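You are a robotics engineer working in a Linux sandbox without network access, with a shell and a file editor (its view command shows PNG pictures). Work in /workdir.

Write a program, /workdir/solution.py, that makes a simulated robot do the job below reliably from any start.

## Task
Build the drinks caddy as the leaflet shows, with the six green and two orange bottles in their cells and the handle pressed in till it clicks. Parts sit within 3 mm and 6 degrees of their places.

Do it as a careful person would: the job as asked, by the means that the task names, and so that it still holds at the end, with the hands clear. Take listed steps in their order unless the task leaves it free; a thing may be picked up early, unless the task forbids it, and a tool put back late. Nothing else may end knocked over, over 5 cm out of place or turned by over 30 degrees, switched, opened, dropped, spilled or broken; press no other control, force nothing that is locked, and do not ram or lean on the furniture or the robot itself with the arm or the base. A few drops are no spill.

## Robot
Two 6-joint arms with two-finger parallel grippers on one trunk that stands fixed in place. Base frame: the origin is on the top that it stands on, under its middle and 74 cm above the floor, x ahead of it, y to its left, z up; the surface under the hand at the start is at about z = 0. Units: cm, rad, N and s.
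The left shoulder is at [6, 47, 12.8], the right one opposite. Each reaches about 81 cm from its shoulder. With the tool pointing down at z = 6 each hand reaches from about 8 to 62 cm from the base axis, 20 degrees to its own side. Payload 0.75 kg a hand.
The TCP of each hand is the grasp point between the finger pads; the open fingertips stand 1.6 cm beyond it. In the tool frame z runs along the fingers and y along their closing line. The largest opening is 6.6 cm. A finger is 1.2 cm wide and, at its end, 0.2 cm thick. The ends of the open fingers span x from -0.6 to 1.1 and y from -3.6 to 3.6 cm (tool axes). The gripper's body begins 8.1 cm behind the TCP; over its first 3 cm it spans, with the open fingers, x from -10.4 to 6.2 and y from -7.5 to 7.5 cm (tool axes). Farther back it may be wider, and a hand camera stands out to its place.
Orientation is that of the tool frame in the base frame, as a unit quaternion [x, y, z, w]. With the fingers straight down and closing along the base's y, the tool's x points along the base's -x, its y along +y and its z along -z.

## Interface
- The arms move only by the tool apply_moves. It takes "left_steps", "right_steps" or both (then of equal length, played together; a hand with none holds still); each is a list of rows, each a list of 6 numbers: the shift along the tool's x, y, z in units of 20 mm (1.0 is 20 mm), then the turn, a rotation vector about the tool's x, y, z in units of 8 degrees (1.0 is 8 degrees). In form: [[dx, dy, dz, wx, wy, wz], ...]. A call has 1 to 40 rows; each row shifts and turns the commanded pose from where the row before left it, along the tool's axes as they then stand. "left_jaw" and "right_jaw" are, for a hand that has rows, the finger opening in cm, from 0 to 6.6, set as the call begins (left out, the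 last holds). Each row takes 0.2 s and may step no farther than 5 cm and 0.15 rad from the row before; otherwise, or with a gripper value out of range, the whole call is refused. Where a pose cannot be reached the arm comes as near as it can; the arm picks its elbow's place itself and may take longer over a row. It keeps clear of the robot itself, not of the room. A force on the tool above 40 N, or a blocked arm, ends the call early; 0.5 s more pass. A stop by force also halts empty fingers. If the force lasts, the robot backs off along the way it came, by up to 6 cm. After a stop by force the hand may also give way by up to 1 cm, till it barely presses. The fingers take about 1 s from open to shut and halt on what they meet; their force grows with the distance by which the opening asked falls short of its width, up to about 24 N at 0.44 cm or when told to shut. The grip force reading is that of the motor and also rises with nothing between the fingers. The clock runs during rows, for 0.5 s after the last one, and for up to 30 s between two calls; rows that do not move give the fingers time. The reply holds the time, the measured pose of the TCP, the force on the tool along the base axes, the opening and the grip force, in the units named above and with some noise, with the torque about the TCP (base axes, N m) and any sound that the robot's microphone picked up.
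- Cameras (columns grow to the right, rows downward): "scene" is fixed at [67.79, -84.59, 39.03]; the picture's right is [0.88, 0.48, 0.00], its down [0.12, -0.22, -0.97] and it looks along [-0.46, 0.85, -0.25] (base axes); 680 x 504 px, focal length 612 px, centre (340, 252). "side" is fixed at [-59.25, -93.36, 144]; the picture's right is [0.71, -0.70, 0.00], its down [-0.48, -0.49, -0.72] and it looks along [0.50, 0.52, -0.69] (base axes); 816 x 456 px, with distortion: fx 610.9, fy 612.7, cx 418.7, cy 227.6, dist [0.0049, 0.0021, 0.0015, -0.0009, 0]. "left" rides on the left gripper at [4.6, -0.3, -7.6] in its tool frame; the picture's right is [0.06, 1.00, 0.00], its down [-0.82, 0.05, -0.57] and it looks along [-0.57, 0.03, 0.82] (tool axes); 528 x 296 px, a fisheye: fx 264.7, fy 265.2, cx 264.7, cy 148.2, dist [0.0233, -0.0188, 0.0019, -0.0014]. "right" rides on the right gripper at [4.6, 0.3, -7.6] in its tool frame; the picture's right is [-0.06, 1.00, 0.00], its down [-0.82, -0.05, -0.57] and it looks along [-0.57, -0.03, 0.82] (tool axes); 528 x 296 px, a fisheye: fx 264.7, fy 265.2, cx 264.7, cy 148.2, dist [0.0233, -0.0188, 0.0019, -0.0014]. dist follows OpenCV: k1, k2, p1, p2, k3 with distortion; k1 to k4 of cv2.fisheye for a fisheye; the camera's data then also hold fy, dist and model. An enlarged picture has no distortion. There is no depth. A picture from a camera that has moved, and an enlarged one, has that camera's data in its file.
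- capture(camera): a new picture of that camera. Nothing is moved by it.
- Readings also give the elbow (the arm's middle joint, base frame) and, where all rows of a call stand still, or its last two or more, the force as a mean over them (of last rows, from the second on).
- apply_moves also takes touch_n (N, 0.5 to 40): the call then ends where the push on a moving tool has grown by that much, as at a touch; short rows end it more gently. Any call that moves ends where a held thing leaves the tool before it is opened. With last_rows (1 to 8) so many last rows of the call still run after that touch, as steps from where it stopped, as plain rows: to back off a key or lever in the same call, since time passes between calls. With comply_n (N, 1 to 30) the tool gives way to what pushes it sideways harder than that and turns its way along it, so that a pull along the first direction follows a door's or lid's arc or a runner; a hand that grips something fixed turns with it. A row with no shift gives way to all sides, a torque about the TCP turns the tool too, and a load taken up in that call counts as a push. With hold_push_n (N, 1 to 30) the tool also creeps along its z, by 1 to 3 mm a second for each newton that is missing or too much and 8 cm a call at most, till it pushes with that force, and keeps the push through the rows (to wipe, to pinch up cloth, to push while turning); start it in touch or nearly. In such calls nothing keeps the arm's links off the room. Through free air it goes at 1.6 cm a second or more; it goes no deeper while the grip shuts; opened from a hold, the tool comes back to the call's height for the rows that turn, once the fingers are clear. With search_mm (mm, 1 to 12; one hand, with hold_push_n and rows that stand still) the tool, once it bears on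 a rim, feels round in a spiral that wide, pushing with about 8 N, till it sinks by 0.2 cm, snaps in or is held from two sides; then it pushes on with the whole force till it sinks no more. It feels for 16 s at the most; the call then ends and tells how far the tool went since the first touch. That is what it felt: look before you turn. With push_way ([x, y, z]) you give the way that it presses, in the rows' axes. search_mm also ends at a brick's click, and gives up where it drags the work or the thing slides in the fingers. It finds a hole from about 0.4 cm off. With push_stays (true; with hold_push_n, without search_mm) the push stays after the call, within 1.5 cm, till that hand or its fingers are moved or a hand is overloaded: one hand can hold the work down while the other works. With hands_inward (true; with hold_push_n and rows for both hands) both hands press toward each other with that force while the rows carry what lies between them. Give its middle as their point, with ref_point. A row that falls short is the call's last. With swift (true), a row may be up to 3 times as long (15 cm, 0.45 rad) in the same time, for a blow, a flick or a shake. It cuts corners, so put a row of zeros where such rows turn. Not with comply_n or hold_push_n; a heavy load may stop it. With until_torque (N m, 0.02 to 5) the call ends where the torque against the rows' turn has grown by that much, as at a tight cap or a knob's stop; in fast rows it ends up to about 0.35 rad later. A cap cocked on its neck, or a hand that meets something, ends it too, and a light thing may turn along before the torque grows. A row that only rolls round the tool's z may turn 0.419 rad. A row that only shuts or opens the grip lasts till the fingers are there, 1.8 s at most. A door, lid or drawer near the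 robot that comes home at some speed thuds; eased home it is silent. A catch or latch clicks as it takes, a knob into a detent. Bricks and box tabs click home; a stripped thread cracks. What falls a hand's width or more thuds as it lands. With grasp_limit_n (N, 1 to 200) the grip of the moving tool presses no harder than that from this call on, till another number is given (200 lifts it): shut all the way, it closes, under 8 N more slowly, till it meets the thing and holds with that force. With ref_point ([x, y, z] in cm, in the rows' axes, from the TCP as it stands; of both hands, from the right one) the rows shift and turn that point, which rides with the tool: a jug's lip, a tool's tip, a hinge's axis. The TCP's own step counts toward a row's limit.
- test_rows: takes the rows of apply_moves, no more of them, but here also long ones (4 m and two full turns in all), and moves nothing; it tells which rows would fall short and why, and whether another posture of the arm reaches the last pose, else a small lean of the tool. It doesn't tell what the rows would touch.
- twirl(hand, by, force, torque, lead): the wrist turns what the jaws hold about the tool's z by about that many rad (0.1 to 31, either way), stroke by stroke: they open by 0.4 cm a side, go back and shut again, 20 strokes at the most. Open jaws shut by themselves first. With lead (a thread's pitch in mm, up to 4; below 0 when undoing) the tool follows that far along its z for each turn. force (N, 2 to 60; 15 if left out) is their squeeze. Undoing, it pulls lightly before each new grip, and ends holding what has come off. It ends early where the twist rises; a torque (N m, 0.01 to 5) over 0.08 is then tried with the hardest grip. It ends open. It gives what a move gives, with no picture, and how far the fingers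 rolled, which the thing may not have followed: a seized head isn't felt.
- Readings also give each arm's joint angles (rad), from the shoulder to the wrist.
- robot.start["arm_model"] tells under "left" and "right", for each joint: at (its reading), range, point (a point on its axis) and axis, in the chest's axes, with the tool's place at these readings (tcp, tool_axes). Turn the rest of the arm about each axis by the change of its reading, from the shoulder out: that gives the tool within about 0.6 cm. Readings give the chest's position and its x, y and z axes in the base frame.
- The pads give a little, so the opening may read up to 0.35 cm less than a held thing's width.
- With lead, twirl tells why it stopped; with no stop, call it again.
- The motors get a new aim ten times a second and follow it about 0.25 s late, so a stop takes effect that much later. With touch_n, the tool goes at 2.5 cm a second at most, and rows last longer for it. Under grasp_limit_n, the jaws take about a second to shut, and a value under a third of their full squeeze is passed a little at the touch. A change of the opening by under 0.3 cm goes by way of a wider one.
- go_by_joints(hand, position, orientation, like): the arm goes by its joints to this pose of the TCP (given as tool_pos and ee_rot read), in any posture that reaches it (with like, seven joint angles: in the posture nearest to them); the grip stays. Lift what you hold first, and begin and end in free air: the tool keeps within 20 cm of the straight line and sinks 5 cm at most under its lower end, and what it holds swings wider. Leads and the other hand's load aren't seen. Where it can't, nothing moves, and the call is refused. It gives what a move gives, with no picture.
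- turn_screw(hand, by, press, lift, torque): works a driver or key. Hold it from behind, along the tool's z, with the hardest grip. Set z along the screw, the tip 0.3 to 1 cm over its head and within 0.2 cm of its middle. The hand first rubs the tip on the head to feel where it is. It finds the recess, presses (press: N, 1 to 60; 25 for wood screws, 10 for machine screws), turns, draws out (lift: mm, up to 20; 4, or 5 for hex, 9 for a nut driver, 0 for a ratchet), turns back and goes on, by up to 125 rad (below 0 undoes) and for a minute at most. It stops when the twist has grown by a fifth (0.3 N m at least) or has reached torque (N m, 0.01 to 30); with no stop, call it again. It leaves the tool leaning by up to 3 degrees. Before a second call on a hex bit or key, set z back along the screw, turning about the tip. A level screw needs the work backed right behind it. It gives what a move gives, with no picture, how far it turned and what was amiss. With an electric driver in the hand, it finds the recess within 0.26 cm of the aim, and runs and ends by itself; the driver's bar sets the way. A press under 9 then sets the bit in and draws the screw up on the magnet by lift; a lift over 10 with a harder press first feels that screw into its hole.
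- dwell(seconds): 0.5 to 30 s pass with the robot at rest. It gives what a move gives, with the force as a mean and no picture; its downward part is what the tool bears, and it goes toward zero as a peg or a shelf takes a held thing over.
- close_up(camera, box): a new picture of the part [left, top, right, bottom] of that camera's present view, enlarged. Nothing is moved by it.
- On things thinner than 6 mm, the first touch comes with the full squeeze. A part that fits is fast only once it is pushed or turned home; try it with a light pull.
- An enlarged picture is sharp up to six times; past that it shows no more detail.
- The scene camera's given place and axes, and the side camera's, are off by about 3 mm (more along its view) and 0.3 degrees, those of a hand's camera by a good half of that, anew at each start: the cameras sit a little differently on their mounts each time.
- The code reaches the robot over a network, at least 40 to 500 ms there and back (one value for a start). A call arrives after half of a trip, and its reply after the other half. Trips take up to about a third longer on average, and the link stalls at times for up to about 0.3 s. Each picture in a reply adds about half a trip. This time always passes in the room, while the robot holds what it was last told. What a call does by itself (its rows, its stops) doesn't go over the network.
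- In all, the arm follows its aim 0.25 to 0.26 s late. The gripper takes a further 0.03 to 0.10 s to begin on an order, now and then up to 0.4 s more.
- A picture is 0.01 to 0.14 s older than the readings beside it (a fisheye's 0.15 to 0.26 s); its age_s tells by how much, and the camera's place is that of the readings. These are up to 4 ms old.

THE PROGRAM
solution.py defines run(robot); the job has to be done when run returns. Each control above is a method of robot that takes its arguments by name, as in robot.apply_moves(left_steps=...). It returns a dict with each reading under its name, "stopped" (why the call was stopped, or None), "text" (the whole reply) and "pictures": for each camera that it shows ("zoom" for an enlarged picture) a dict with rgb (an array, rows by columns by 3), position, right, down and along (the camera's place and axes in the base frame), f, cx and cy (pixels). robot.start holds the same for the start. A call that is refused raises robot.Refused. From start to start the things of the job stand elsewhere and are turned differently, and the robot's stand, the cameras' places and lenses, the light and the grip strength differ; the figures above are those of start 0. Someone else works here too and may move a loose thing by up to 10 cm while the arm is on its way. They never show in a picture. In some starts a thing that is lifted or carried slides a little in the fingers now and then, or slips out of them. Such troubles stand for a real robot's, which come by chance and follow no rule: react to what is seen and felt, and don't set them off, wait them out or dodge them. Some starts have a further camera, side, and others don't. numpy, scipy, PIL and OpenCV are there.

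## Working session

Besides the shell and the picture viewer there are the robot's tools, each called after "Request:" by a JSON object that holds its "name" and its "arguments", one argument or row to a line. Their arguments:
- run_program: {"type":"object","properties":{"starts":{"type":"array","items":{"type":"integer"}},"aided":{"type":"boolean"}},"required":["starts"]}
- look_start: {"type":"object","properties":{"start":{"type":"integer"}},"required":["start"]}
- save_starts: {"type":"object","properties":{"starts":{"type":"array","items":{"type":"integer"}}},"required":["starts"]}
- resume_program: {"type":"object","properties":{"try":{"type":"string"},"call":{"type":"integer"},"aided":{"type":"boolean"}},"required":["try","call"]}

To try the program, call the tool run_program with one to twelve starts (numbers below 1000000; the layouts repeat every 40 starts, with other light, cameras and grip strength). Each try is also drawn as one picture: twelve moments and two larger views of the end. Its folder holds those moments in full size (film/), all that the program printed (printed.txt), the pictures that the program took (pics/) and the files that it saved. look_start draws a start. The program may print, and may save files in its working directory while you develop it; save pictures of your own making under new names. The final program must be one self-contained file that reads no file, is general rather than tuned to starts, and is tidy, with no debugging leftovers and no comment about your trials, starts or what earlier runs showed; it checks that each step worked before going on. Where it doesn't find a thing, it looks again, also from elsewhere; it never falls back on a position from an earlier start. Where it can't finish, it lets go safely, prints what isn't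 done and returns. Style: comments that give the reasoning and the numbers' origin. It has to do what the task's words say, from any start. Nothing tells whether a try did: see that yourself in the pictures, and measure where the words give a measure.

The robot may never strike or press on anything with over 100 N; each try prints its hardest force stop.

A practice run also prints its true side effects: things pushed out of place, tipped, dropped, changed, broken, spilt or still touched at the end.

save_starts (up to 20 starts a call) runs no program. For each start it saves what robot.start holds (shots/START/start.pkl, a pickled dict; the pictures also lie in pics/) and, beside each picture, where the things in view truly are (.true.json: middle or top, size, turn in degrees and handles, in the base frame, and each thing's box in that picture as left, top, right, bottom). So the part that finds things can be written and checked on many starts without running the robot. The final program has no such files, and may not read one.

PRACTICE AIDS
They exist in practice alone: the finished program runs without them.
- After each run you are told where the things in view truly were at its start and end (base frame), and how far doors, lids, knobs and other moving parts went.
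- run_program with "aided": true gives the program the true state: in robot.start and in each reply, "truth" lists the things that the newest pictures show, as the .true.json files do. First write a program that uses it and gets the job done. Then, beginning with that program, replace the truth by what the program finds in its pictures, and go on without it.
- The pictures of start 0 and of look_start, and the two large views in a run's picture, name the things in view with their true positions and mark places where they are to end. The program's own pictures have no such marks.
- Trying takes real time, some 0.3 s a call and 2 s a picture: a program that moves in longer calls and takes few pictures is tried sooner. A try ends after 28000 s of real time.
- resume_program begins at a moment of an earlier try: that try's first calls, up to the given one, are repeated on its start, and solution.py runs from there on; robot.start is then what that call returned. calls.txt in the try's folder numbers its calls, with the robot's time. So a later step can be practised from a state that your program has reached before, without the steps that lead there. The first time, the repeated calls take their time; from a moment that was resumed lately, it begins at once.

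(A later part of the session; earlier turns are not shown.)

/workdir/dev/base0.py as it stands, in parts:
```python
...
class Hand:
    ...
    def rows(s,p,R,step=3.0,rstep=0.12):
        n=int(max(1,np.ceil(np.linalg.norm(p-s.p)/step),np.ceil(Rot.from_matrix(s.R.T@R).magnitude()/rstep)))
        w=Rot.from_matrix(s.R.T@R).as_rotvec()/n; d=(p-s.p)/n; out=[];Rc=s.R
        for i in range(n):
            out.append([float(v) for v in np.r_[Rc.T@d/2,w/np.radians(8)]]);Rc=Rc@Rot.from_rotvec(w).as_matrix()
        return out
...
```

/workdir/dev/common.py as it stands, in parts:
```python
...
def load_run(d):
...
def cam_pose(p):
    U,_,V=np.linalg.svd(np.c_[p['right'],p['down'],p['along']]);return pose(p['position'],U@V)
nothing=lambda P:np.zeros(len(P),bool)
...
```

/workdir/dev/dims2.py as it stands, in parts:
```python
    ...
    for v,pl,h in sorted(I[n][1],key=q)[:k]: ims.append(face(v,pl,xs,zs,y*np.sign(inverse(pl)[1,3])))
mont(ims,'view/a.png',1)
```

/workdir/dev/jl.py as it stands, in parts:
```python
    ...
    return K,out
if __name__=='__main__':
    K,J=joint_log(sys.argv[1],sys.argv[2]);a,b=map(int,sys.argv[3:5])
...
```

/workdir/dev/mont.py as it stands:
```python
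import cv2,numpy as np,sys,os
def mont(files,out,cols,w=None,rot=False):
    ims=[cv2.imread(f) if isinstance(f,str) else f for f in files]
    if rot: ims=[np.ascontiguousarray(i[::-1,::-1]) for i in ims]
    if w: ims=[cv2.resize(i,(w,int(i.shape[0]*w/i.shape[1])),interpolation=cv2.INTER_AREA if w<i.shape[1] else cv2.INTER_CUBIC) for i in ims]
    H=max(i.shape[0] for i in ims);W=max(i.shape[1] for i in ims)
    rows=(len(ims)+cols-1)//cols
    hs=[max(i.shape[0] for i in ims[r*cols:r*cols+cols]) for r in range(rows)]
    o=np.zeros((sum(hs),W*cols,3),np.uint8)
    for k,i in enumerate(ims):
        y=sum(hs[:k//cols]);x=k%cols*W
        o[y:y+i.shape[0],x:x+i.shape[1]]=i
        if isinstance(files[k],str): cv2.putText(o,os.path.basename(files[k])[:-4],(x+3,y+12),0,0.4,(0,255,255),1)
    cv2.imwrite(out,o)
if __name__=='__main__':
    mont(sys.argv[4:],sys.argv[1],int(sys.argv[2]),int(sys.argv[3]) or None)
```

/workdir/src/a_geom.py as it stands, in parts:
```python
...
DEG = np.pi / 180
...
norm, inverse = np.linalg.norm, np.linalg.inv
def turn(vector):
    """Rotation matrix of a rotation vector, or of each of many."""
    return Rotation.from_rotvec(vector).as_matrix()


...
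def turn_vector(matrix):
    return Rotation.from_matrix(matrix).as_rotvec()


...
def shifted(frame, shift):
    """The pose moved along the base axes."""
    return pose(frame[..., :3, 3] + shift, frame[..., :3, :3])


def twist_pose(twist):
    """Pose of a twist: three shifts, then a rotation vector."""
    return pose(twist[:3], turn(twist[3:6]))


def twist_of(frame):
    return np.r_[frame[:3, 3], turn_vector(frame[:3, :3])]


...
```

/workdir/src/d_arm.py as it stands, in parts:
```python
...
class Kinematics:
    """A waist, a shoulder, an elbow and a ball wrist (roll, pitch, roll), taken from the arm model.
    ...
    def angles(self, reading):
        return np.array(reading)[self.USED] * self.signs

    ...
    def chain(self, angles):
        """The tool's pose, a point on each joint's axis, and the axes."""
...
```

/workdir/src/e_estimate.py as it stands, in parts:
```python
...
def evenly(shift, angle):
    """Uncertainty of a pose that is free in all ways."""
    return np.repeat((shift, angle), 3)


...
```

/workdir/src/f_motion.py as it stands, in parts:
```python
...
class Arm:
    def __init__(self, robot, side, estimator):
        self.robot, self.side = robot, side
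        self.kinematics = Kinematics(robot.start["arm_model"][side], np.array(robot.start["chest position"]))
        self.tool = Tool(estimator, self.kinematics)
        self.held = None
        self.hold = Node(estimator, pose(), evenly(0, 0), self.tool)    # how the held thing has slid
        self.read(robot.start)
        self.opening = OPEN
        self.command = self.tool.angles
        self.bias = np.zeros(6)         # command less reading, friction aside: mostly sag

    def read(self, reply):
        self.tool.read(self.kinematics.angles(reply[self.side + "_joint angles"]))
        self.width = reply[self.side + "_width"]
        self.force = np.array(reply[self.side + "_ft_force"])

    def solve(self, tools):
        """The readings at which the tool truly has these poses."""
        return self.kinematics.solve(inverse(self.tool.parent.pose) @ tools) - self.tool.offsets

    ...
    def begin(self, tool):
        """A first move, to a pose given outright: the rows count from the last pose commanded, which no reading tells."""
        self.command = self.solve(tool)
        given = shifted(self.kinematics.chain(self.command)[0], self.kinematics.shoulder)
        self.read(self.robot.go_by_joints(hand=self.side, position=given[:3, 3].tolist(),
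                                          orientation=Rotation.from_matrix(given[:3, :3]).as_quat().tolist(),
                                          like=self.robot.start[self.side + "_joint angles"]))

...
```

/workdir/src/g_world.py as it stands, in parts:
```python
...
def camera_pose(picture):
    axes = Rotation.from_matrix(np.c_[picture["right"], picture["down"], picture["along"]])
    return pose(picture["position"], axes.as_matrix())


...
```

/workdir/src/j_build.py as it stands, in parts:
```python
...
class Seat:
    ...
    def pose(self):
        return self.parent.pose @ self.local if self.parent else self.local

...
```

```bash
cd /workdir && grep -c 'lower 7.70' runs/012_start*/notes.txt; sed -n '/MOVE green/,$p' runs/012_start0/notes.txt | cut -c1-150 | grep -v 'track caddy'; sed -n '/MOVE green/,$p' runs/012_start1/notes.txt | cut -c1-150 | grep -v 'track caddy' | head -30
```

```text
runs/012_start0/notes.txt:4
runs/012_start1/notes.txt:5
runs/012_start6/notes.txt:6
[172] MOVE green bottle right 3.53 [ 36.58 -22.3 ] [27.09 16.08] [ 0.   0.  14.6] [ 0.77  0.   -0.64]
[172]   lookouts 50 0.10
[172]   route left 1 72.49 69.84 [3.08 3.86] 3.08
[174]   route right 2 56.20 49.65 [5.   3.11] 3.11
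[178]   track green bottle 0.03 0.57
[178]   track green bottle 1.00 0.57
[180]   settle [-0.18 -0.07 -0.11] [0.04 0.06 0.06]
[181]   settle [ 0.13 -0.05  0.09] [0.04 0.32 0.08]
[182]   settle [0.04 0.01 0.09] [-0.13  0.06  0.02]
[183] grip green bottle 2.95 [-0.04 -0.   -0.09  0.   -0.   -0.  ] [ 0.05 -0.01 -0.05  0.    0.    0.  ]
[184]   route right 3 115.18 69.41 [2.69 2.96] 2.69
[189]   track green bottle 0.05 0.54
[189]   track green bottle 0.80 0.54
[189]   miss [-0.44 -0.22  9.37 -0.81  0.24  0.2 ] hold [ 0.09  0.   -0.18  0.56 -0.78 -0.67]
[190]   lower 9.20 [-0.09  0.29  9.01  0.05  0.39  0.12] [ -3.5 -13.3  -7.2] []
[191]   lower 7.90 [-0.16 -0.07  7.13 -0.25  0.87 -0.04] [ 3.3 14.7  0.7] []
[194]   track green bottle 0.05 0.56
[194]   track green bottle 0.80 0.55
[194]   miss [-0.1  -0.13  7.19 -0.37  0.66 -0.03] hold [ 0.1  -0.01 -0.18  0.65 -0.97 -0.78]
[195]   lower 7.40 [ 0.1   0.03  7.2  -0.04  0.19 -0.01] [ 3.8 14.   0.1] []
[196]   lower 6.90 [ 0.25 -0.28  6.79 -0.14 -0.35 -0.25] [-1.8 -9.7 -5.8] []
[197]   lower 6.40 [-0.08 -0.17  6.12  0.12  0.01 -0.14] [-1.2 -5.  -5.3] []
[198]   lower 5.90 [-0.02 -0.27  5.69 -0.16 -0.02 -0.06] [-1.3 -9.7 -6.9] []
[199]   lower 5.40 [-0.13  0.02  5.01  0.47  0.2  -0.32] [-1.4 -7.1 -5.3] []
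[200]   lower 4.90 [-0.12 -0.14  4.82 -0.03  0.1  -0.37] [-2.5 -9.6 -5.7] []
[201]   lower 3.90 [-0.   -0.04  4.26  0.11 -0.18 -0.22] [2.1 3.8 0.5] []
[202]   lower 2.90 [ 0.11  0.08  3.37  0.29 -0.53  0.  ] [0.1 2.4 0.2] []
[203]   lower 1.90 [ 0.1  -0.02  2.37  0.15 -0.52 -0.11] [-0.8 -0.8 -0.5] []
[204]   lower 0.90 [-0.05  0.03  1.19  0.24 -0.39  0.01] [0.4 3.2 0.4] []
[205]   lower -0.30 [ 0.16  0.03  0.28  0.18 -0.8   0.13] [0.9 0.4 0.5] []
[208]   track green bottle 0.05 0.43
[208]   track green bottle 0.80 0.47
[208]   miss [ 0.24 -0.04  0.43  0.43 -0.66 -0.02] hold [ 0.08 -0.02 -0.13  0.52 -0.61 -0.62]
[212]   track green bottle 0.05 0.55
[212]   track green bottle 0.80 0.53
[212]   miss [-0.04  0.08  9.96  0.28 -0.77 -0.13] hold [ 0.18 -0.02 -0.11  0.57 -1.18 -0.68]
[213]   lower 9.20 [-0.03  0.07  9.61  0.14 -0.25  0.24] [ -3.9 -14.3  -6.1] []
[214]   lower 7.90 [ 0.14 -0.11  7.86 -0.3  -0.13  0.13] [ 4.  12.4  0.6] []
[217]   track green bottle 0.05 0.55
[217]   track green bottle 0.80 0.55
[217]   miss [ 0.13 -0.13  7.93 -0.4  -0.15  0.15] hold [ 0.18 -0.02 -0.12  0.65 -1.15 -0.77]
[218]   lower 7.40 [-0.07 -0.07  6.83 -0.31  0.36  0.17] [ 3.1 15.8  0.4] []
[219]   lower 6.90 [ 0.07 -0.17  6.85 -0.11 -0.11 -0.49] [-2.5 -5.1 -5.3] []
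[220]   lower 6.40 [ 0.05 -0.2   6.31  0.03 -0.13 -0.43] [-0.3 -1.6 -3.2] []
[221]   lower 5.90 [-0.11  0.08  5.93  0.16  0.03 -0.31] [-0.1 -2.3 -4.2] []
[222]   lower 5.40 [ 0.11 -0.23  5.8  -0.04 -0.3  -0.35] [ -1.2 -11.7  -5.3] []
[223]   lower 4.90 [ 0.23  0.04  5.24  0.16 -0.4  -0.2 ] [-1.4 -9.6 -5.5] []
[224]   lower 3.90 [ 0.09 -0.07  4.11 -0.02 -0.12 -0.25] [ 2.9 11.2 -0.4] []
[225]   lower 2.90 [ 0.1  -0.05  3.16  0.14 -0.29 -0.4 ] [-0.4 -0.1 -1.5] []
[226]   lower 1.90 [ 0.23 -0.07  2.59  0.21 -0.59 -0.57] [-0.3 -0.3  0.2] []
[229]   track green bottle 0.05 0.43
[229]   track green bottle 0.80 0.43
[229]   miss [ 0.15  0.12  2.69  1.43  0.27 -0.73] hold [ 0.14 -0.04 -0.06 -0.06 -0.12  0.06]
[233]   track green bottle 0.05 0.52
[233]   track green bottle 0.80 0.51
[233]   miss [ 0.11 -0.07  9.97 -0.23 -1.3  -0.17] hold [ 0.25 -0.06 -0.03  0.51 -1.2  -0.61]
[234]   lower 9.20 [ 0.12  0.11  9.76  0.15 -0.3  -0.11] [ -3.9 -13.9  -6.9] []
[235]   lower 7.90 [ 0.   -0.01  7.12 -0.36  0.44  0.14] [ 3.3 14.5  1.2] []
[238]   track green bottle 0.05 0.54
[238]   track green bottle 0.80 0.52
[238]   miss [ 0.04 -0.16  7.19 -0.71  0.28  0.09] hold [ 0.25 -0.08 -0.05  0.71 -1.33 -0.84]
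[239]   lower 7.40 [-0.09 -0.02  7.14  0.14  0.5  -0.09] [ 3.4 14.6 -0.3] []
[240]   lower 6.90 [-0.08 -0.21  6.81 -0.38 -0.05  0.05] [-1.3 -7.8 -5.3] []
[241]   lower 6.40 [ 0.09 -0.36  6.74 -0.32 -0.41 -0.24] [ -2.8 -11.8  -5.9] []
[242]   lower 5.90 [ 0.23 -0.34  6.23 -0.54 -0.57  0.18] [ -3.1 -11.3  -5.8] []
[243]   lower 5.40 [ 0.1  -0.34  5.45 -0.25 -0.21 -0.36] [-2.  -7.4 -6.3] []
[244]   lower 4.90 [ 0.07 -0.4   4.79 -0.44 -0.14 -0.04] [-1.7 -8.7 -6.8] []
[245]   lower 3.90 [-0.   -0.22  3.92 -0.12 -0.02  0.09] [-0.8 -3.2 -4. ] []
[246]   lower 2.90 [-0.01 -0.22  3.18 -0.44 -0.17  0.13] [ 1.8  3.9 -0.3] []
[247]   lower 1.90 [ 0.15 -0.16  2.4  -0.37 -0.62  0.3 ] [-0.3 -1.5 -0.7] []
[250]   track green bottle 0.05 0.43
[250]   track green bottle 0.80 0.43
[250]   miss [ 0.22 -0.15  2.59 -0.02 -0.46  0.24] hold [ 0.22 -0.09  0.01  0.53 -0.96 -0.63]
[193] MOVE green bottle right 2.02 [ 22.07 -39.86] [24.54 13.01] [ 0.   0.  14.6] [ 0.64  0.   -0.77]
[193]   lookouts 35 0.05
[193]   route left 2 76.06 69.94 [2.64 5.  ] 2.64
[195]   route right 1 115.15 114.76 [5.   3.14] 3.14
[198]   track green bottle 0.03 0.48
[198]   track green bottle 1.00 0.49
[200]   settle [ 0.1  -0.05  0.01] [-0.23  0.24  0.19]
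[201] grip green bottle 2.99 [-0.1   0.   -0.01  0.   -0.   -0.  ] [-0.18 -0.04 -0.11  0.01 -0.    0.  ]
[202]   route right 2 113.67 105.02 [2.58 2.97] 2.58
[206]   track green bottle 0.05 0.63
[206]   track green bottle 0.80 0.64
[206]   miss [-0.22 -0.49  9.13 -1.    1.01  0.87] hold [-0.11 -0.   -0.06  0.3  -0.09 -0.25]
[207]   lower 9.20 [-0.17  0.14  8.22 -0.01  0.93  0.22] [ 5.1 12.   0.1] []
[208]   lower 7.90 [-0.04  0.12  7.58  0.29  0.45  0.03] [ 3.9 11.8  0.1] []
[211]   track green bottle 0.05 0.63
[211]   track green bottle 0.80 0.63
[211]   miss [-0.08  0.2   7.48  0.67  0.55  0.01] hold [-0.09 -0.   -0.03  0.03 -0.05 -0.03]
[212]   lower 7.40 [ 0.12 -0.07  7.19 -0.04  0.16 -0.02] [ 5.2 12.3  0.2] []
[213]   lower 6.90 [-0.02 -0.04  7.2  -0.15 -0.35  0.04] [ 0.2 -2.4 -1.9] []
[214]   lower 6.40 [ 0.12 -0.04  6.63 -0.13 -0.49  0.22] [ 0.3 -0.5 -1.6] []
[215]   lower 5.90 [-0.12 -0.12  5.73  0.05 -0.09 -0.15] [-0.2 -2.9 -3.6] []
[216]   lower 5.40 [-0.02 -0.04  5.29  0.02 -0.25 -0.15] [ 0.4 -0.9 -2.8] []
[217]   lower 4.90 [-0.18  0.07  4.86  0.14 -0.05  0.03] [-1.5 -4.5 -4.5] []
[218]   lower 3.90 [-0.1   0.04  4.16  0.13 -0.16 -0.08] [-0.2  2.2  0.4] []
[219]   lower 2.90 [ 0.07 -0.    3.41  0.1  -0.38 -0.19] [ 0.9 -0.5  1. ] []
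[222]   track green bottle 0.05 0.52
[222]   track green bottle 0.80 0.53
[222]   miss [ 0.06 -0.03  3.43 -0.07 -0.49 -0.18] hold [-0.08 -0.   -0.06  0.15 -0.2  -0.13]
[226]   track green bottle 0.05 0.61
[226]   track green bottle 0.80 0.61
```

View /workdir/runs/012_start0/film.png

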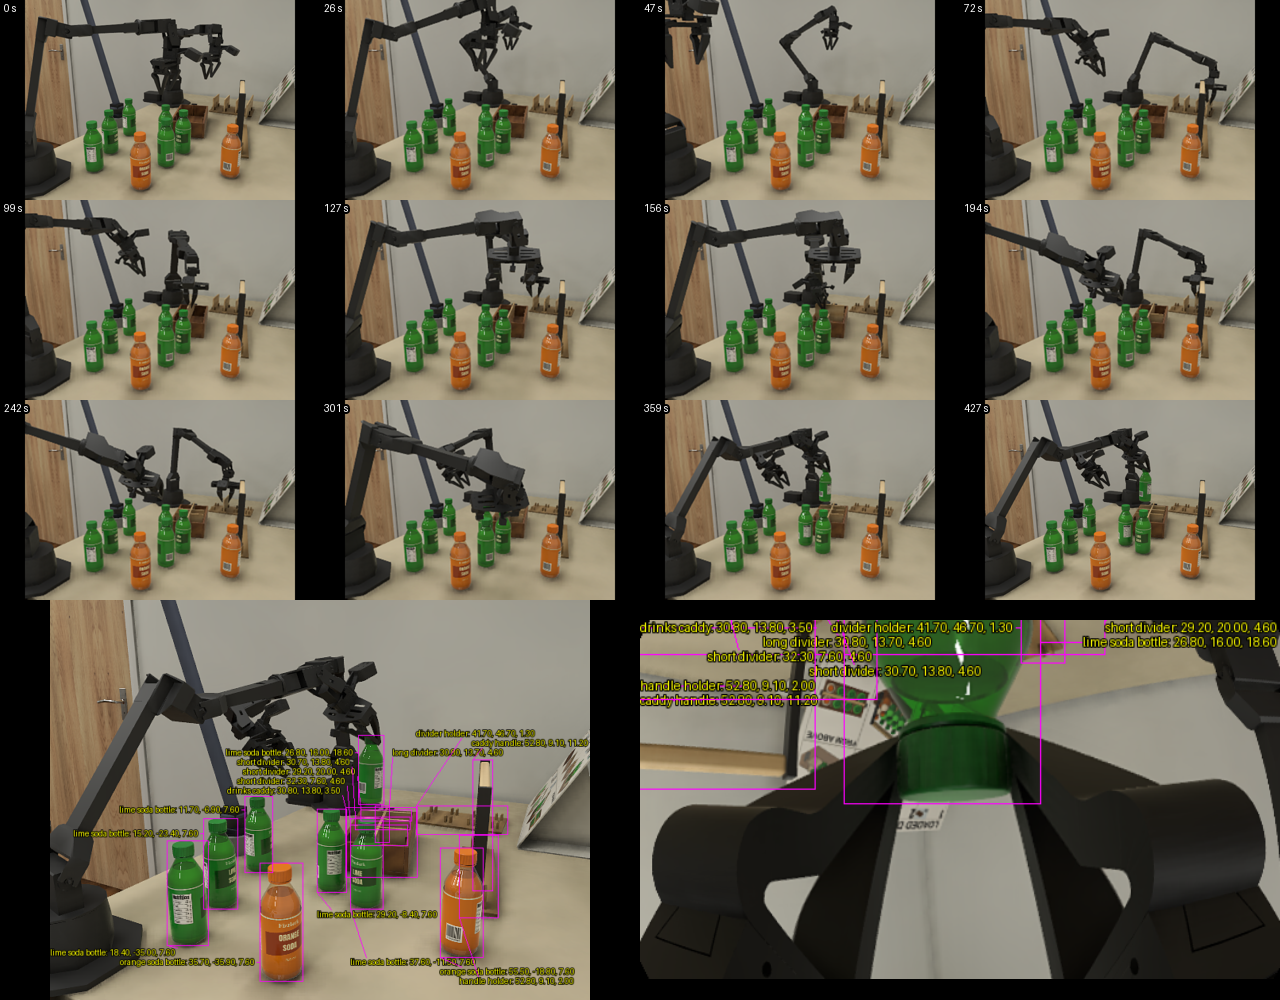

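```bash
cd /workdir && cat > dev/jfit.py <<'E'
from common import *
def joint_log(d,side):
    L=load_run(d);S=L[0][2];K=Kinematics(S['arm_model'][side],np.array(S['chest position']))
    C=None;out=[]
    for i,(n,a,r) in enumerate(L):
        if side+'_joint angles' not in r: continue
        q=K.angles(r[side+'_joint angles']);rows=[]
        if n=='go_by_joints' and a['hand']==side: C=pose(np.array(a['position'])-K.shoulder,Rotation.from_quat(a['orientation']).as_matrix())
        if C is None: continue
        for row in a.get(side+'_steps',[]):
            C=C@twist_pose(np.array(row)*evenly(2,8*DEG));rows.append(K.solve(C))
        F=np.array(r[side+'_ft_force']);M=np.array(r[side+'_torque']);T,P,A=K.chain(q)
        tau=np.cross(A,T[:3,3]-P)@F/100+A@M
        out.append(dict(i=i,t=r['t'],q=q,rows=np.array(rows),c=K.solve(C),F=F,M=M,w=r[side+'_width'],tau=tau,T=T,P=P,A=A))
        if r.get('stopped'): C=K.chain(q)[0]
    return K,out
if __name__=='__main__':
  import matplotlib;matplotlib.use('Agg');import matplotlib.pyplot as plt
  fig,ax=plt.subplots(2,3,figsize=(14,8))
  for d in sys.argv[1:]:
    for side in('left','right'):
        K,J=joint_log(d,side);J=[j for j in J if len(j['rows'])]
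        E=np.array([j['c']-j['q'] for j in J])*1000;tau=np.array([j['tau'] for j in J])
        for k in range(6):
            G=np.array([[np.cross(j['A'][k],p-j['P'][k])[2]/100*(n>k) for n,p in((2,j['P'][2]),(4,j['P'][4]),(6,j['T'][:3,3]))] for j in J])
            A=np.c_[tau[:,k],np.ones(len(J)),G];x=np.linalg.lstsq(A,E[:,k],rcond=1e-4)[0]
            print(d[-7:],side,k,x,'res %.1f'%(A@x-E[:,k]).std())
            ax.flat[k].plot(tau[:,k],E[:,k],'.',ms=3)
  plt.tight_layout();plt.savefig('view/a.png',dpi=80)
E
python3 dev/jfit.py runs/012_start{0,6}
```

```text
Traceback (most recent call last):
  File "/workdir/dev/jfit.py", line 18, in <module>
    import matplotlib;matplotlib.use('Agg');import matplotlib.pyplot as plt
    ^^^^^^^^^^^^^^^^^
ModuleNotFoundError: No module named 'matplotlib'
```

```bash
cd /workdir && sed -i -e '/matplotlib/d' -e '/plt\./d' -e '/ax.flat/d' dev/jfit.py && python3 dev/jfit.py runs/012_start{0,6}
```

```text
_start0 left 0 [-7.89  0.6   0.    0.    0.  ] res 3.8
_start0 left 1 [ -6.65 -16.34  67.31 -47.37  16.43] res 6.9
_start0 left 2 [ -4.95  22.32   0.   163.79 -61.14] res 4.6
_start0 left 3 [ 1.67 -1.59  0.    0.   74.18] res 2.6
_start0 left 4 [ 0.34 -1.44  0.    0.   70.64] res 3.6
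_start0 left 5 [-45.57  -1.12   0.     0.     0.  ] res 3.5
_start0 right 0 [-3.65 -0.29  0.    0.    0.  ] res 4.3
_start0 right 1 [  -0.32  -60.65  259.81 -201.52   18.08] res 10.3
_start0 right 2 [ -3.9   11.39  -0.    83.2  -17.3 ] res 7.4
_start0 right 3 [ 0.66 -0.61  0.    0.   83.83] res 3.4
_start0 right 4 [ 1.68 -1.8   0.    0.   74.36] res 4.8
_start0 right 5 [-45.25   1.12   0.     0.     0.  ] res 4.8
_start6 left 0 [-6.73 -0.6   0.    0.    0.  ] res 3.3
_start6 left 1 [  -2.76   68.25 -285.53  277.85    9.09] res 6.9
_start6 left 2 [ -4.87  -9.81   0.   -68.98  43.3 ] res 4.8
_start6 left 3 [-4.04 -1.39  0.    0.   62.71] res 2.6
_start6 left 4 [-0.4  -5.04  0.    0.   34.48] res 5.3
_start6 left 5 [-75.04  -2.83   0.     0.     0.  ] res 4.2
_start6 right 0 [-2.86  0.4   0.    0.    0.  ] res 4.5
_start6 right 1 [  -0.91   49.   -149.35  277.68  -52.19] res 10.8
_start6 right 2 [-3.99 11.15  0.   55.01 10.24] res 7.5
_start6 right 3 [-2.23  1.02  0.    0.   46.52] res 3.7
_start6 right 4 [ 1.22  2.24  0.    0.   52.27] res 7.3
_start6 right 5 [-67.     0.26   0.     0.     0.  ] res 4.8
```

```bash
cd /workdir && cat > dev/jl.py <<'E'
from jfit import *
K,J=joint_log(sys.argv[1],sys.argv[2]);a,b=map(int,sys.argv[3:5])
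f=lambda v:' '.join('%4.0f'%x for x in np.clip(v*1000,-999,999));s=[1,2,4]
for p,j in zip(J,J[1:]):
    if a<=j['i']<=b: print('%3d %6.1f %2d |dc'%(j['i'],j['t'],len(j['rows'])),f((j['c']-p['c'])[s]),'|dq',f((j['q']-p['q'])[s]),'|c-q',f(j['c']-j['q']),'|tau',j['tau'][s])
print(j['q']);Q=np.unique([j['q'][1] for j in J]);print(Q[40:70]*1000)
E
python3 dev/jl.py runs/012_start0 right 175 235
```

```text
175  300.8 18 |dc  652 -708  999 |dq  656 -719  999 |c-q   -2   -8   -2    8    4    7 |tau [-0.72 -0.98 -0.2 ]
179  303.2  4 |dc  -45   69  -54 |dq  -28   70  -51 |c-q    5  -26   -3    6    0   -4 |tau [ 0.5  -1.63 -1.39]
180  304.9  5 |dc   -8   78  -81 |dq  -10   73  -78 |c-q    3  -24    2    7   -2   -8 |tau [ 0.18 -1.69 -1.21]
181  305.9  2 |dc   20    5   -3 |dq    3    6   -9 |c-q   -5   -8    1    7    4   -8 |tau [-0.29 -0.13  0.05]
182  307.0  2 |dc  -16  -11    7 |dq    0    0    5 |c-q   -6  -23  -10   11    6   -6 |tau [ 0.63  0.24 -0.27]
183  309.2  6 |dc    0   -0    0 |dq    0   -2    4 |c-q   -6  -23   -8    9    2   -6 |tau [-0.23 -0.19  0.13]
184  310.9  5 |dc  -37  -60   67 |dq  -24  -54   68 |c-q   -1  -37  -13   13    1    4 |tau [ 2.06  1.04 -0.61]
185  320.2 40 |dc  310 -737 -823 |dq  288 -745 -812 |c-q    5  -15   -6   -9  -10    7 |tau [-0.28 -0.47 -0.29]
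186  321.1  1 |dc    0   -0    0 |dq    0    0    0 |c-q    5  -15   -6   -7  -10    7 |tau [ 0.07 -0.13 -0.1 ]
190  323.5  3 |dc   14  -31   -4 |dq   22  -28    5 |c-q   -8  -23   -9   -1  -19    7 |tau [3.03 4.24 2.77]
191  325.8  8 |dc  -32   79  -53 |dq   -5   68  -52 |c-q   -5  -50    2   -8  -20    8 |tau [ 1.22 -1.74 -2.07]
195  328.4  3 |dc   -6   18  -19 |dq   -2    7  -14 |c-q   -2  -54   13   -7  -24    9 |tau [ 1.56 -1.43 -1.87]
196  331.7 13 |dc   13   11  -16 |dq  -10   36  -33 |c-q    4  -30  -12    1   -7    3 |tau [2.81 3.59 2.08]
197  334.9 13 |dc   -1   19  -17 |dq   -9   35  -21 |c-q    4  -23  -29   -7   -3    3 |tau [3.02 2.94 1.39]
198  338.2 13 |dc   -1   18  -17 |dq    2   11  -12 |c-q    4  -25  -22   -4   -8    7 |tau [3.65 4.18 2.24]
199  341.5 13 |dc   -0   17  -16 |dq    0   21  -18 |c-q    3  -26  -25   -9   -6   -2 |tau [2.85 3.21 1.65]
200  344.7 13 |dc    0   17  -16 |dq    0    7   -5 |c-q    1  -25  -16    0  -17   -2 |tau [2.89 3.73 2.02]
201  346.4  5 |dc    2   46  -35 |dq    0   21  -26 |c-q   -1  -24    9   -6  -26    4 |tau [ 0.12 -0.65 -0.44]
202  348.4  7 |dc    3   29  -30 |dq    0   33  -39 |c-q   -1  -21    5   -9  -17    6 |tau [ 0.14 -0.31 -0.23]
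203  350.5  7 |dc    4   27  -29 |dq    3   28  -28 |c-q   -1  -20    3   -4  -18    3 |tau [0.38 0.47 0.28]
204  352.6  7 |dc    5   25  -28 |dq    2   35  -34 |c-q   -0  -17   -7   -6  -12    4 |tau [-0.01 -0.59 -0.39]
205  354.6  7 |dc    8   27  -33 |dq    7   22  -34 |c-q   -0  -17   -2   -5  -10    5 |tau [-0.21 -0.22  0.01]
209  359.3 14 |dc   -6 -337  316 |dq   -5 -319  316 |c-q    4  -17  -21   -0  -10   -3 |tau [3.12 4.2  2.73]
213  362.2  5 |dc   13  -13    7 |dq   12  -14    9 |c-q   -4  -16  -19   -6  -11    4 |tau [2.05 3.75 2.77]
214  364.4  8 |dc  -26   76  -54 |dq    0   58  -52 |c-q    1  -43   -2   -7  -13    9 |tau [ 1.14 -1.42 -1.75]
218  367.1  4 |dc   -4   26  -19 |dq   -2   36  -25 |c-q   -1  -45  -12   -3   -7   10 |tau [ 1.48 -1.77 -2.16]
219  370.4 13 |dc   16   -3  -11 |dq   -5   12  -12 |c-q    2  -24  -26    6   -6   -4 |tau [2.98 2.95 1.42]
220  373.6 13 |dc   -1   19  -17 |dq   -5   27  -23 |c-q    4  -20  -34    0    0   -2 |tau [2.1  1.73 0.78]
221  376.9 13 |dc   -1   18  -17 |dq   -2   15  -10 |c-q   -0  -19  -31   -2   -6   -2 |tau [2.71 2.26 1.01]
222  380.2 13 |dc   -1   18  -16 |dq    0    7  -12 |c-q    4  -20  -20   -2  -11    5 |tau [2.44 3.71 2.32]
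223  383.4 13 |dc   -0   17  -16 |dq    5   11  -18 |c-q    2  -25  -14   -5   -9    5 |tau [2.82 3.62 2.05]
224  385.5  7 |dc  -13   46  -35 |dq    0   35  -28 |c-q   -1  -38   -3   -4  -16    5 |tau [ 1.27 -1.24 -1.37]
225  387.4  6 |dc   14   29  -30 |dq   -1   35  -35 |c-q   -0  -23   -9   -1  -11   -1 |tau [0.93 0.63 0.15]
226  389.2  6 |dc    6   27  -29 |dq    1   20  -24 |c-q   -0  -18   -2    1  -16   -4 |tau [-0.04  0.08  0.12]
230  393.2 11 |dc    1 -269  240 |dq   -5 -235  222 |c-q    6  -12  -36   -4    1   -3 |tau [2.94 3.91 2.46]
234  396.1  5 |dc   18  -26   21 |dq   28  -51   36 |c-q   -5  -22  -11   -5  -14   -2 |tau [2.63 4.   2.83]
235  398.8 10 |dc  -34   98  -67 |dq   -5   91  -70 |c-q   -4  -52   -3   -8  -10    2 |tau [ 0.86 -1.91 -2.11]
[ 1.32  0.63  0.77 -0.3   0.92  0.41]
[635. 639. 644.]
```

```bash
cd /workdir && cat > dev/jreg.py <<'E'
from jfit import *
D=[[] for _ in range(6)]
for n,d in enumerate(sys.argv[1:]):
  for side in('left','right'):
    K,J=joint_log(d,side)
    for p,j in zip(J,J[1:]):
        R=j['rows']
        if len(R)<3 or j['F'][2]>4: continue
        for k in range(6):
            dq=j['q'][k]-p['q'][k];st=np.diff(np.r_[p['c'][k],R[:,k]])[-6:]*np.sign(dq)
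            if abs(dq)>.006 and st.min()>-.0005 and st.sum()>.004:
                g=lambda P:-np.cross(j['A'][k],P-j['P'][k])[2]/100
                D[k].append((j['c'][k]-j['q'][k],np.sign(dq),g(j['P'][4]+.55*(j['T'][:3,3]-j['P'][4])),g(j['T'][:3,3])*(2.6<j['w']<3.1),abs(dq)>.15,n*2+(side=='right')))
for k in range(6):
    e,s,g,l,fast,n=np.array(D[k]).T;e*=1000
    A=np.c_[np.ones(len(e)),g,l,s,s*abs(g),s*abs(l),s*fast];x=np.linalg.lstsq(A,e,rcond=1e-4)[0];r=e-A@x
    print(k,len(e),x,'res %.1f slow %.1f'%(r.std(),r[fast==0].std()),'per arm mean',np.array([r[n==m].mean() for m in np.unique(n)]).round(0),'fric',np.array([(r*s)[n==m].mean() for m in np.unique(n)]).round(0))
E
python3 dev/jreg.py runs/012_start{0,1,6}; for s in 1 6; do sed -n '1,/MOVE green/p' runs/012_start$s/notes.txt | grep -e lower -e miss | grep -B7 'lower 7.70' | grep -B4 -A1 'miss.*hold' | awk '{print}' | cut -c1-130 > /tmp/x; python3 - <<'E'
import re
L=open('/tmp/x').read().splitlines()
for i,l in enumerate(L):
    if 'miss' in l and 'lower' in L[i-1] and '-0.30' not in L[i-1][:22] and '6.40' not in L[i-1][:22]: print('\n'.join(L[i-3:i+1]));print()
E
done
```

```text
0 97 [-0.78  0.    0.    4.25  0.    0.    2.17] res 5.0 slow 4.3 per arm mean [ 1. -1. -0. -2.  1. -3.] fric [ 1.  1. -1.  2. -0. -2.]
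1 165 [  3.93 -52.53 -11.65  -0.41  26.57   4.17   0.14] res 3.2 slow 3.2 per arm mean [ 1.  1. -0.  0. -1.  0.] fric [ 0. -1.  1. -1. -0.  0.]
2 263 [  5.71 -47.65  -0.48   5.66   4.43   0.82   2.28] res 5.6 slow 5.2 per arm mean [-1.  2. -2. -3.  3. -1.] fric [-0.  1. -0. -1.  1. -2.]
3 127 [ -1.   -66.88 -49.52   0.63  42.08 -22.62   2.22] res 3.3 slow 3.3 per arm mean [-0.  1. -1.  1. -0. -0.] fric [-1.  0. -0.  1.  0. -1.]
4 260 [ -0.8  -15.34 -37.98   2.25  -6.13  10.88   0.49] res 5.1 slow 4.7 per arm mean [ 0. -3.  1.  1. -2.  4.] fric [-0.  2. -0. -1.  1. -1.]
5 151 [-1.01  0.    0.    3.27 -0.    0.    3.05] res 5.7 slow 4.9 per arm mean [ 0.  1. -1.  1. -1.  1.] fric [-1. -0. -1. -1.  2.  2.]




[56]   lower 3.90 [-0.04  0.06  4.01  0.01  0.08  0.24] [0.4 0.2 3.7] []
[57]   lower 2.90 [-0.08  0.07  3.3  -0.07 -0.    0.36] [ 0.1  0.3 11.3] []
[58]   lower 1.90 [-0.04  0.17  3.19  0.64 -0.59  0.32] [-1.6  3.2 18.7] []
[62]   miss [  1.13   0.3    2.89   0.06 -13.9    0.68] hold [  0.2    0.07  -0.26   0.8  -13.82  -0.13]

[76]   lower 4.90 [ 0.03 -0.05  4.99  0.06 -0.15  0.43] [-2.3  4.2 -0.4] []
[77]   lower 3.90 [-0.23  0.08  4.13  0.12  0.36  0.3 ] [-2.5  2.9  3.6] []
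[78]   lower 2.90 [-0.25  0.06  3.9   0.33  0.18  0.51] [-0.5  1.5 15.4] []
[82]   miss [ 0.59  0.17  3.53 -0.38 -9.57  0.2 ] hold [  0.43   0.09  -0.34   0.76 -23.41   0.55]
```

```bash
cd /workdir && sed -n '1,/MOVE short/p' runs/012_start6/notes.txt | grep -e lower -e miss -e MOVE| cut -c1-130; for s in 0 1 6; do grep -B7 '^.\{3,5\} costs' runs/012_start$s/notes.txt | grep -e 'lower -0.3' -e miss | cut -c1-125; done
```

```text
[30] MOVE long divider left 0.31 [37.52 51.46] [38.21 14.82] [2.8 0.  5.5] [ 0.  0. -1.]
[46]   miss [ 0.29  0.32  8.11  0.24 -0.2   0.17] hold [-0.26  0.09 -0.11 -0.36 -0.62  0.11]
[47]   lower 7.70 [ 0.11 -0.03  7.65 -0.13  0.06 -0.21] [ 4.9 -5.6 -0.2] []
[48]   lower 6.40 [ 0.12  0.02  6.45  0.19 -0.19 -0.47] [-0.1 -0.7  1.9] []
[52]   miss [-0.01  0.15  6.32 -0.25  0.02 -0.24] hold [-0.24  0.07 -0.13  0.01 -0.61  0.16]
[53]   lower 5.90 [-0.13  0.02  5.92 -0.11  0.2  -0.4 ] [ 4.7 -4.   0.3] []
[54]   lower 5.40 [ 0.07 -0.02  5.34 -0.23 -0.16  0.04] [-2.5  1.8  0. ] []
[55]   lower 4.90 [-0.04 -0.    4.87 -0.18  0.12  0.28] [-4.8  5.4 -1. ] []
[56]   lower 3.90 [-0.04  0.06  4.01  0.01  0.08  0.24] [0.4 0.2 3.7] []
[57]   lower 2.90 [-0.08  0.07  3.3  -0.07 -0.    0.36] [ 0.1  0.3 11.3] []
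[58]   lower 1.90 [-0.04  0.17  3.19  0.64 -0.59  0.32] [-1.6  3.2 18.7] []
[62]   miss [  1.13   0.3    2.89   0.06 -13.9    0.68] hold [  0.2    0.07  -0.26   0.8  -13.82  -0.13]
[67]   miss [ 0.1   0.36  8.18  0.62 -0.22 -0.38] hold [  0.24   0.09  -0.35   0.03 -13.66  -0.26]
[68]   lower 7.70 [ 0.03 -0.    7.95  0.13 -0.12 -0.16] [ 3.5 -3.7  1.4] []
[69]   lower 6.40 [ 0.01 -0.03  6.33 -0.14  0.21  0.27] [ 0.2 -1.1  1.3] []
[73]   miss [0.1  0.17 6.27 0.02 0.13 0.08] hold [  0.24   0.07  -0.29  -0.02 -13.53   0.16]
[74]   lower 5.90 [-0.06 -0.05  5.7  -0.23  0.19 -0.11] [ 5.2 -4.5  0.5] []
[75]   lower 5.40 [ 0.03  0.09  5.36  0.28 -0.09  0.33] [-1.   0.6  0.5] []
[76]   lower 4.90 [ 0.03 -0.05  4.99  0.06 -0.15  0.43] [-2.3  4.2 -0.4] []
[77]   lower 3.90 [-0.23  0.08  4.13  0.12  0.36  0.3 ] [-2.5  2.9  3.6] []
[78]   lower 2.90 [-0.25  0.06  3.9   0.33  0.18  0.51] [-0.5  1.5 15.4] []
[82]   miss [ 0.59  0.17  3.53 -0.38 -9.57  0.2 ] hold [  0.43   0.09  -0.34   0.76 -23.41   0.55]
[87]   miss [ 0.15  0.31  8.27  1.08 -0.39  0.68] hold [  0.44   0.08  -0.44   0.23 -23.87   0.07]
[88]   lower 7.70 [ 0.13 -0.01  8.12  0.53 -0.44  0.4 ] [ 1.9 -1.8  0.8] []
[89]   lower 6.40 [-0.11 -0.03  5.96 -0.37  0.6  -0.06] [ 0.3 -1.3  1.2] []
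[93]   miss [ 0.05  0.14  6.04 -0.09  0.48 -0.24] hold [  0.45   0.07  -0.5    0.   -23.96   0.19]
[94]   lower 5.90 [-0.03 -0.06  5.82 -0.29  0.33 -0.13] [ 3.5 -3.2 -0.7] []
[95]   lower 5.40 [ 0.02 -0.19  5.21 -0.17  0.04 -0.19] [-5.5  6.8 -3. ] []
[96]   lower 4.90 [ 0.03 -0.12  4.79 -0.08  0.25 -0.04] [-4.6  6.6 -2.1] []
[97]   lower 3.90 [ 0.04 -0.13  3.89 -0.04 -0.01 -0.27] [ 1.1 -1.3  1.8] []
[98]   lower 2.90 [ 0.07 -0.14  2.95 -0.12  0.02 -0.3 ] [ 0.6 -1.5  1.6] []
[99]   lower 1.90 [ 0.03 -0.14  1.88 -0.22  0.2  -0.43] [ 0.4 -2.3  1.4] []
[100]   lower 0.90 [ 0.05 -0.15  0.61 -0.14  0.13 -0.29] [ 1.8 -3.6  1.9] []
[101]   lower -0.30 [-0.05 -0.09  0.06  0.03  0.03 -0.08] [-0.5 -1.1  7.6] []
[105]   miss [ 0.14  0.05  0.09  0.19 -0.13 -0.11] hold [  0.44   0.07  -0.49  -0.01 -24.07   0.16]
[107] MOVE short divider left 0.62 [21.65 43.32] [38.15  8.41] [2.8 0.  5.5] [-0.17  0.   -0.98]
[59]   lower -0.30 [ 0.1   0.04  0.04  0.03 -0.27 -0.11] [-1.   2.   5.9] []
[63]   miss [-0.09 -0.05 -0.01  0.08 -0.07 -0.21] hold [-0.16  0.02  0.08  0.5  -0.18 -0.11]
[94]   lower -0.30 [ 0.1   0.08 -0.07  0.27 -0.05 -0.23] [ 0.1 -1.8  5.8] []
[98]   miss [-0.15 -0.16  0.1  -0.06  0.61 -0.16] hold [-0.05  0.03 -0.21  0.4   0.5  -0.06]
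[131]   lower -0.30 [-0.01  0.12  0.02  0.72  0.29  0.16] [-0.5  0.   3.2] []
[135]   miss [-0.05 -0.15  0.02  0.55  0.24  0.23] hold [-0.05  0.03 -0.08  0.4  -0.08 -0.22]
[166]   lower -0.30 [-0.11  0.15  0.01  0.15  0.25  0.05] [0.  0.8 5.5] []
[170]   miss [-0.13  0.    0.02  0.39  0.12 -0.14] hold [-0.08  0.05  0.12  0.25 -0.14  0.01]
[59]   lower -0.30 [-0.03  0.   -0.02  0.02 -0.07  0.17] [ 1.8 -1.8 12.5] []
[63]   miss [ 0.05  0.03 -0.04 -0.21  0.08 -0.01] hold [-0.    0.01 -0.05  0.72 -0.09  0.16]
[117]   lower -0.30 [-0.08  0.06  0.09  0.19  0.28  0.07] [0.1 0.3 6.3] []
[121]   miss [-0.05  0.13  0.03 -0.12  0.5   0.24] hold [-0.06  0.04 -0.02 -0.32 -1.32 -0.33]
[151]   lower -0.30 [-0.15  0.03  0.16  0.24  0.24 -0.06] [0.8 1.9 5.1] []
[155]   miss [ 0.08  0.06 -0.04 -0.56 -0.32  0.01] hold [ 0.2   0.04  0.1   0.23 -6.14 -0.3 ]
[187]   lower -0.30 [-0.07 -0.03 -0.02 -0.    0.23  0.18] [ 0.1 -0.3  8.2] []
[191]   miss [-0.21 -0.06 -0.07 -1.19  0.75  0.11] hold [-0.08  0.   -0.12  0.9  -0.18  0.13]
[101]   lower -0.30 [-0.05 -0.09  0.06  0.03  0.03 -0.08] [-0.5 -1.1  7.6] []
[105]   miss [ 0.14  0.05  0.09  0.19 -0.13 -0.11] hold [  0.44   0.07  -0.49  -0.01 -24.07   0.16]
[135]   lower -0.30 [-0.02 -0.01  0.04  0.19  0.25 -0.17] [ 1.3 -0.6  6.2] []
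[139]   miss [-0.05  0.17  0.07 -0.25  0.09 -0.04] hold [-0.03  0.1  -0.28 -0.28 -0.35  0.25]
[169]   lower -0.30 [ 0.13 -0.08  0.13 -0.35 -0.44 -0.11] [ 0.8 -1.6  8. ] []
[173]   miss [ 0.03  0.05 -0.01  0.17  0.24 -0.05] hold [ 0.22  0.07 -0.05 -0.38  0.94  0.27]
[204]   lower -0.30 [ 0.01 -0.02 -0.05 -0.14 -0.05  0.03] [-1.2  0.   7. ] []
[208]   miss [-0.05 -0.02 -0.01 -0.1   0.49 -0.09] hold [ 0.1   0.05 -0.19 -0.07  0.82  0.18]
```

```bash
cd /workdir && cat > dev/t1.py <<'E'
from jfit import *
L=load_run('runs/012_start6');S=L[0][2];K=Kinematics(S['arm_model']['left'],np.array(S['chest position']))
mount=inverse(shifted(K.chain(K.angles(S['left_joint angles']))[0],K.shoulder))@camera_pose(S['pictures']['left'])
for i in list(range(41,54))+list(range(68,75)):
    n,a,r=L[i];o=[i,n,a.get('camera',''),r.get('t')]
    if 'left_joint angles' in r: q=K.angles(r['left_joint angles']);o+=[q*1000,r['left_tool_pos'],K.chain(q)[0][:3,3]+K.shoulder]
    if a.get('camera')=='left':
        p=list(r['pictures'].values())[0];T=camera_pose(p)@inverse(mount);o+=[K.solve(shifted(T,-K.shoulder))*1000,T[:3,3]]
    print(*o)
print(L[50][2].keys(),L[50][2]['text'][:300])
E
python3 dev/t1.py; ls runs/012_start6/pics | sed -n '18,36p' | tr '\n' ' '
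```

```text
41 apply_moves  89.6 [  52.   -7. 2030.   17. 1134. 1180.] [38.38, 48.98, 9.79] [38.38 49.    9.76]
42 apply_moves  97.1 [-831.  436. 1237.   23. 1491.  784.] [38.32, 12.22, 14.45] [38.35 12.26 14.45]
43 close_up scene None
44 close_up right None
45 close_up left None [-831.12  441.44 1228.36   24.46 1491.43  782.29] [38.5  12.13 14.45]
46 close_up side None
47 apply_moves  102.2 [-833.  436. 1253.   23. 1480.  787.] [38.17, 12.32, 13.97] [38.18 12.3  13.98]
48 apply_moves  104.4 [-833.  436. 1293.   24. 1433.  791.] [38.18, 12.4, 12.72] [38.17 12.34 12.79]
49 close_up scene None
50 close_up right None
51 close_up left None [-830.64  441.72 1287.17   25.87 1434.55  789.42] [38.36 12.35 12.69]
52 close_up side None
53 apply_moves  109.8 [-833.  438. 1307.   30. 1419.  789.] [38.21, 12.49, 12.3] [38.21 12.47 12.28]
68 apply_moves  136.2 [-902.  567. 1052.  182. 1712.  730.] [38.17, 12.07, 14.18] [38.19 12.07 14.17]
69 apply_moves  138.8 [-901.  579. 1087.  180. 1674.  717.] [38.2, 12.07, 12.55] [38.2  12.09 12.54]
70 close_up scene None
71 close_up right None
72 close_up left None [-900.73  585.18 1076.8   182.44 1675.6   715.98] [38.37 11.97 12.52]
73 close_up side None
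74 apply_moves  144.1 [-901.  579. 1107.  180. 1655.  716.] [38.17, 12.11, 11.96] [38.16 12.15 11.94]
dict_keys(['stopped', 'text', '1.93 times; it has an f, cx and cy of its own', 'truth', 'pictures']) 1.93 times; it has an f, cx and cy of its own
017_left.png 020_left.json 020_left.png 022_right.json 022_right.png 025_right.json 025_right.png 027_right.json 027_right.png 030_right.json 030_right.png 032_right.json 032_right.png 035_right.json 035_right.png 036_scene.json 036_scene.png 037_side.json 037_side.png 
```

```bash
cd /workdir && cat > dev/t1.py <<'E'
from jfit import *
for d,side in(('runs/012_start6','left'),('runs/012_start6','right'),('runs/012_start0','left')):
    L=load_run(d);S=L[0][2];K=Kinematics(S['arm_model'][side],np.array(S['chest position']));M=[];D=[]
    for i,(n,a,r) in enumerate(L):
        if side+'_tool_pos' in r:
            T=pose(r[side+'_tool_pos'],Rotation.from_quat(r[side+'_ee_rot']).as_matrix());D.append(twist_of(inverse(T)@shifted(K.chain(K.angles(r[side+'_joint angles']))[0],K.shoulder))*evenly(1,1000))
        if a.get('camera')==side or i==0:
            p=r['pictures'].get(side) or r['pictures']['zoom'];M.append(inverse(T)@camera_pose(p))
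    E=np.array([twist_of(m@inverse(M[0]))*evenly(1,1000) for m in M[1:]]);print(M[0][:3,3],E.mean(0),E.std(0),'| joints',D[0],np.mean(D,0),np.std(D,0))
print(E[:12]);print(p['position'],p['right'])
E
python3 dev/t1.py
```

```text
[ 4.61 -0.36 -7.49] [ 0.01  0.1  -0.02 -1.53  0.84  0.44] [0.05 0.05 0.03 1.29 1.11 0.88] | joints [-0.04  0.05  0.02 -0.71 -0.03 -1.01] [0.01 0.   0.   0.05 0.73 0.7 ] [0.03 0.02 0.03 1.2  1.01 1.09]
[ 4.62  0.27 -7.64] [ 0.01  0.02  0.02 -0.01 -0.28  0.39] [0.02 0.01 0.01 0.57 0.7  0.55] | joints [-0.01  0.01 -0.05 -0.79  1.67 -1.72] [ 0.02 -0.02  0.01  0.93  1.27 -1.21] [0.04 0.02 0.03 1.3  1.02 1.01]
[ 4.59 -0.22 -7.49] [ 0.09 -0.03 -0.    0.52 -1.31 -0.05] [0.03 0.07 0.02 0.95 1.86 0.73] | joints [ 0.03 -0.08  0.03  0.15  0.73  2.11] [ 0.01 -0.01  0.    0.16  0.97  1.18] [0.03 0.02 0.03 1.13 0.96 1.08]
[[ 0.08  0.05 -0.01  1.23 -1.59  0.73]
 [ 0.11 -0.03 -0.    0.73 -1.06 -1.08]
 [ 0.08  0.04  0.01  1.91 -0.85 -0.51]
 [ 0.13 -0.04  0.    1.72 -2.19  0.46]
 [ 0.07  0.02  0.01  1.09 -1.38  0.37]
 [-0.03  0.01  0.02 -0.43  0.51  0.49]
 [ 0.09 -0.01 -0.01  0.5  -3.45  0.73]
 [ 0.12 -0.    0.01  1.1  -0.83 -0.82]
 [ 0.1  -0.02  0.01  2.11 -1.26 -0.51]
 [ 0.09 -0.01  0.    1.04 -1.19 -1.71]
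 [ 0.14 -0.03  0.04  0.92 -0.43  1.05]
 [ 0.07 -0.12 -0.02 -1.06 -3.01 -0.82]]
[-2.28 10.38 19.06] [-0.13  0.98 -0.13]
```

```bash
cd /workdir && cat > dev/t1.py <<'E'
from jfit import *
from scipy.optimize import least_squares
np.set_printoptions(precision=3)
for d in('runs/012_start6','runs/012_start0','runs/012_start1'):
  for side in('left','right'):
    L=load_run(d);TT=[];CC=[]
    for i,(n,a,r) in enumerate(L):
        if side+'_tool_pos' in r: T=pose(r[side+'_tool_pos'],Rotation.from_quat(r[side+'_ee_rot']).as_matrix())
        if a.get('camera')==side or i==0: TT.append(T);CC.append(camera_pose(r['pictures'].get(side) or r['pictures']['zoom']))
    M=inverse(TT[0])@CC[0]
    def res(x):
        o=[]
        for T,C in zip(TT,CC):
            P=T@M@twist_pose(x[:6]);P=pose(P[:3,3]+x[6:9],turn(x[9:12])@P[:3,:3]);o.append(twist_of(inverse(C)@P)*evenly(1,20))
        return np.ravel(o)
    r=least_squares(res,np.zeros(12));F=M@twist_pose(r.x[:6]);print(side,F[:3,3],turn_vector(F[:3,:3]),'base',r.x[6:9],r.x[9:]*1000,'res',r.fun.reshape(-1,6).std(0))
E
python3 dev/t1.py
```

```text
left [ 4.636 -0.283 -7.607] [-0.49  -0.461  1.46 ] base [ 0.031 -0.056 -0.1  ] [-1.085 -1.075 -0.04 ] res [0.018 0.019 0.019 0.017 0.018 0.018]
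right [ 4.639  0.289 -7.623] [-0.469 -0.499  1.575] base [ 0.002  0.006 -0.004] [-1.077 -0.62   0.141] res [0.012 0.02  0.014 0.011 0.011 0.009]
left [ 4.645 -0.279 -7.598] [-0.49  -0.462  1.46 ] base [ 0.038  0.087 -0.109] [-0.511  1.736 -0.675] res [0.015 0.019 0.017 0.019 0.015 0.014]
right [ 4.649  0.282 -7.582] [-0.469 -0.497  1.575] base [-0.01  -0.023  0.044] [ 0.08   1.044 -0.694] res [0.018 0.015 0.011 0.014 0.021 0.013]
left [ 4.644 -0.279 -7.587] [-0.49  -0.462  1.459] base [-0.049 -0.087 -0.113] [ 0.27  -2.082  0.287] res [0.019 0.016 0.017 0.019 0.014 0.021]
right [ 4.649  0.288 -7.612] [-0.47  -0.497  1.572] base [ 0.011  0.018 -0.002] [ 0.196 -1.766 -2.296] res [0.011 0.015 0.013 0.015 0.016 0.014]
```

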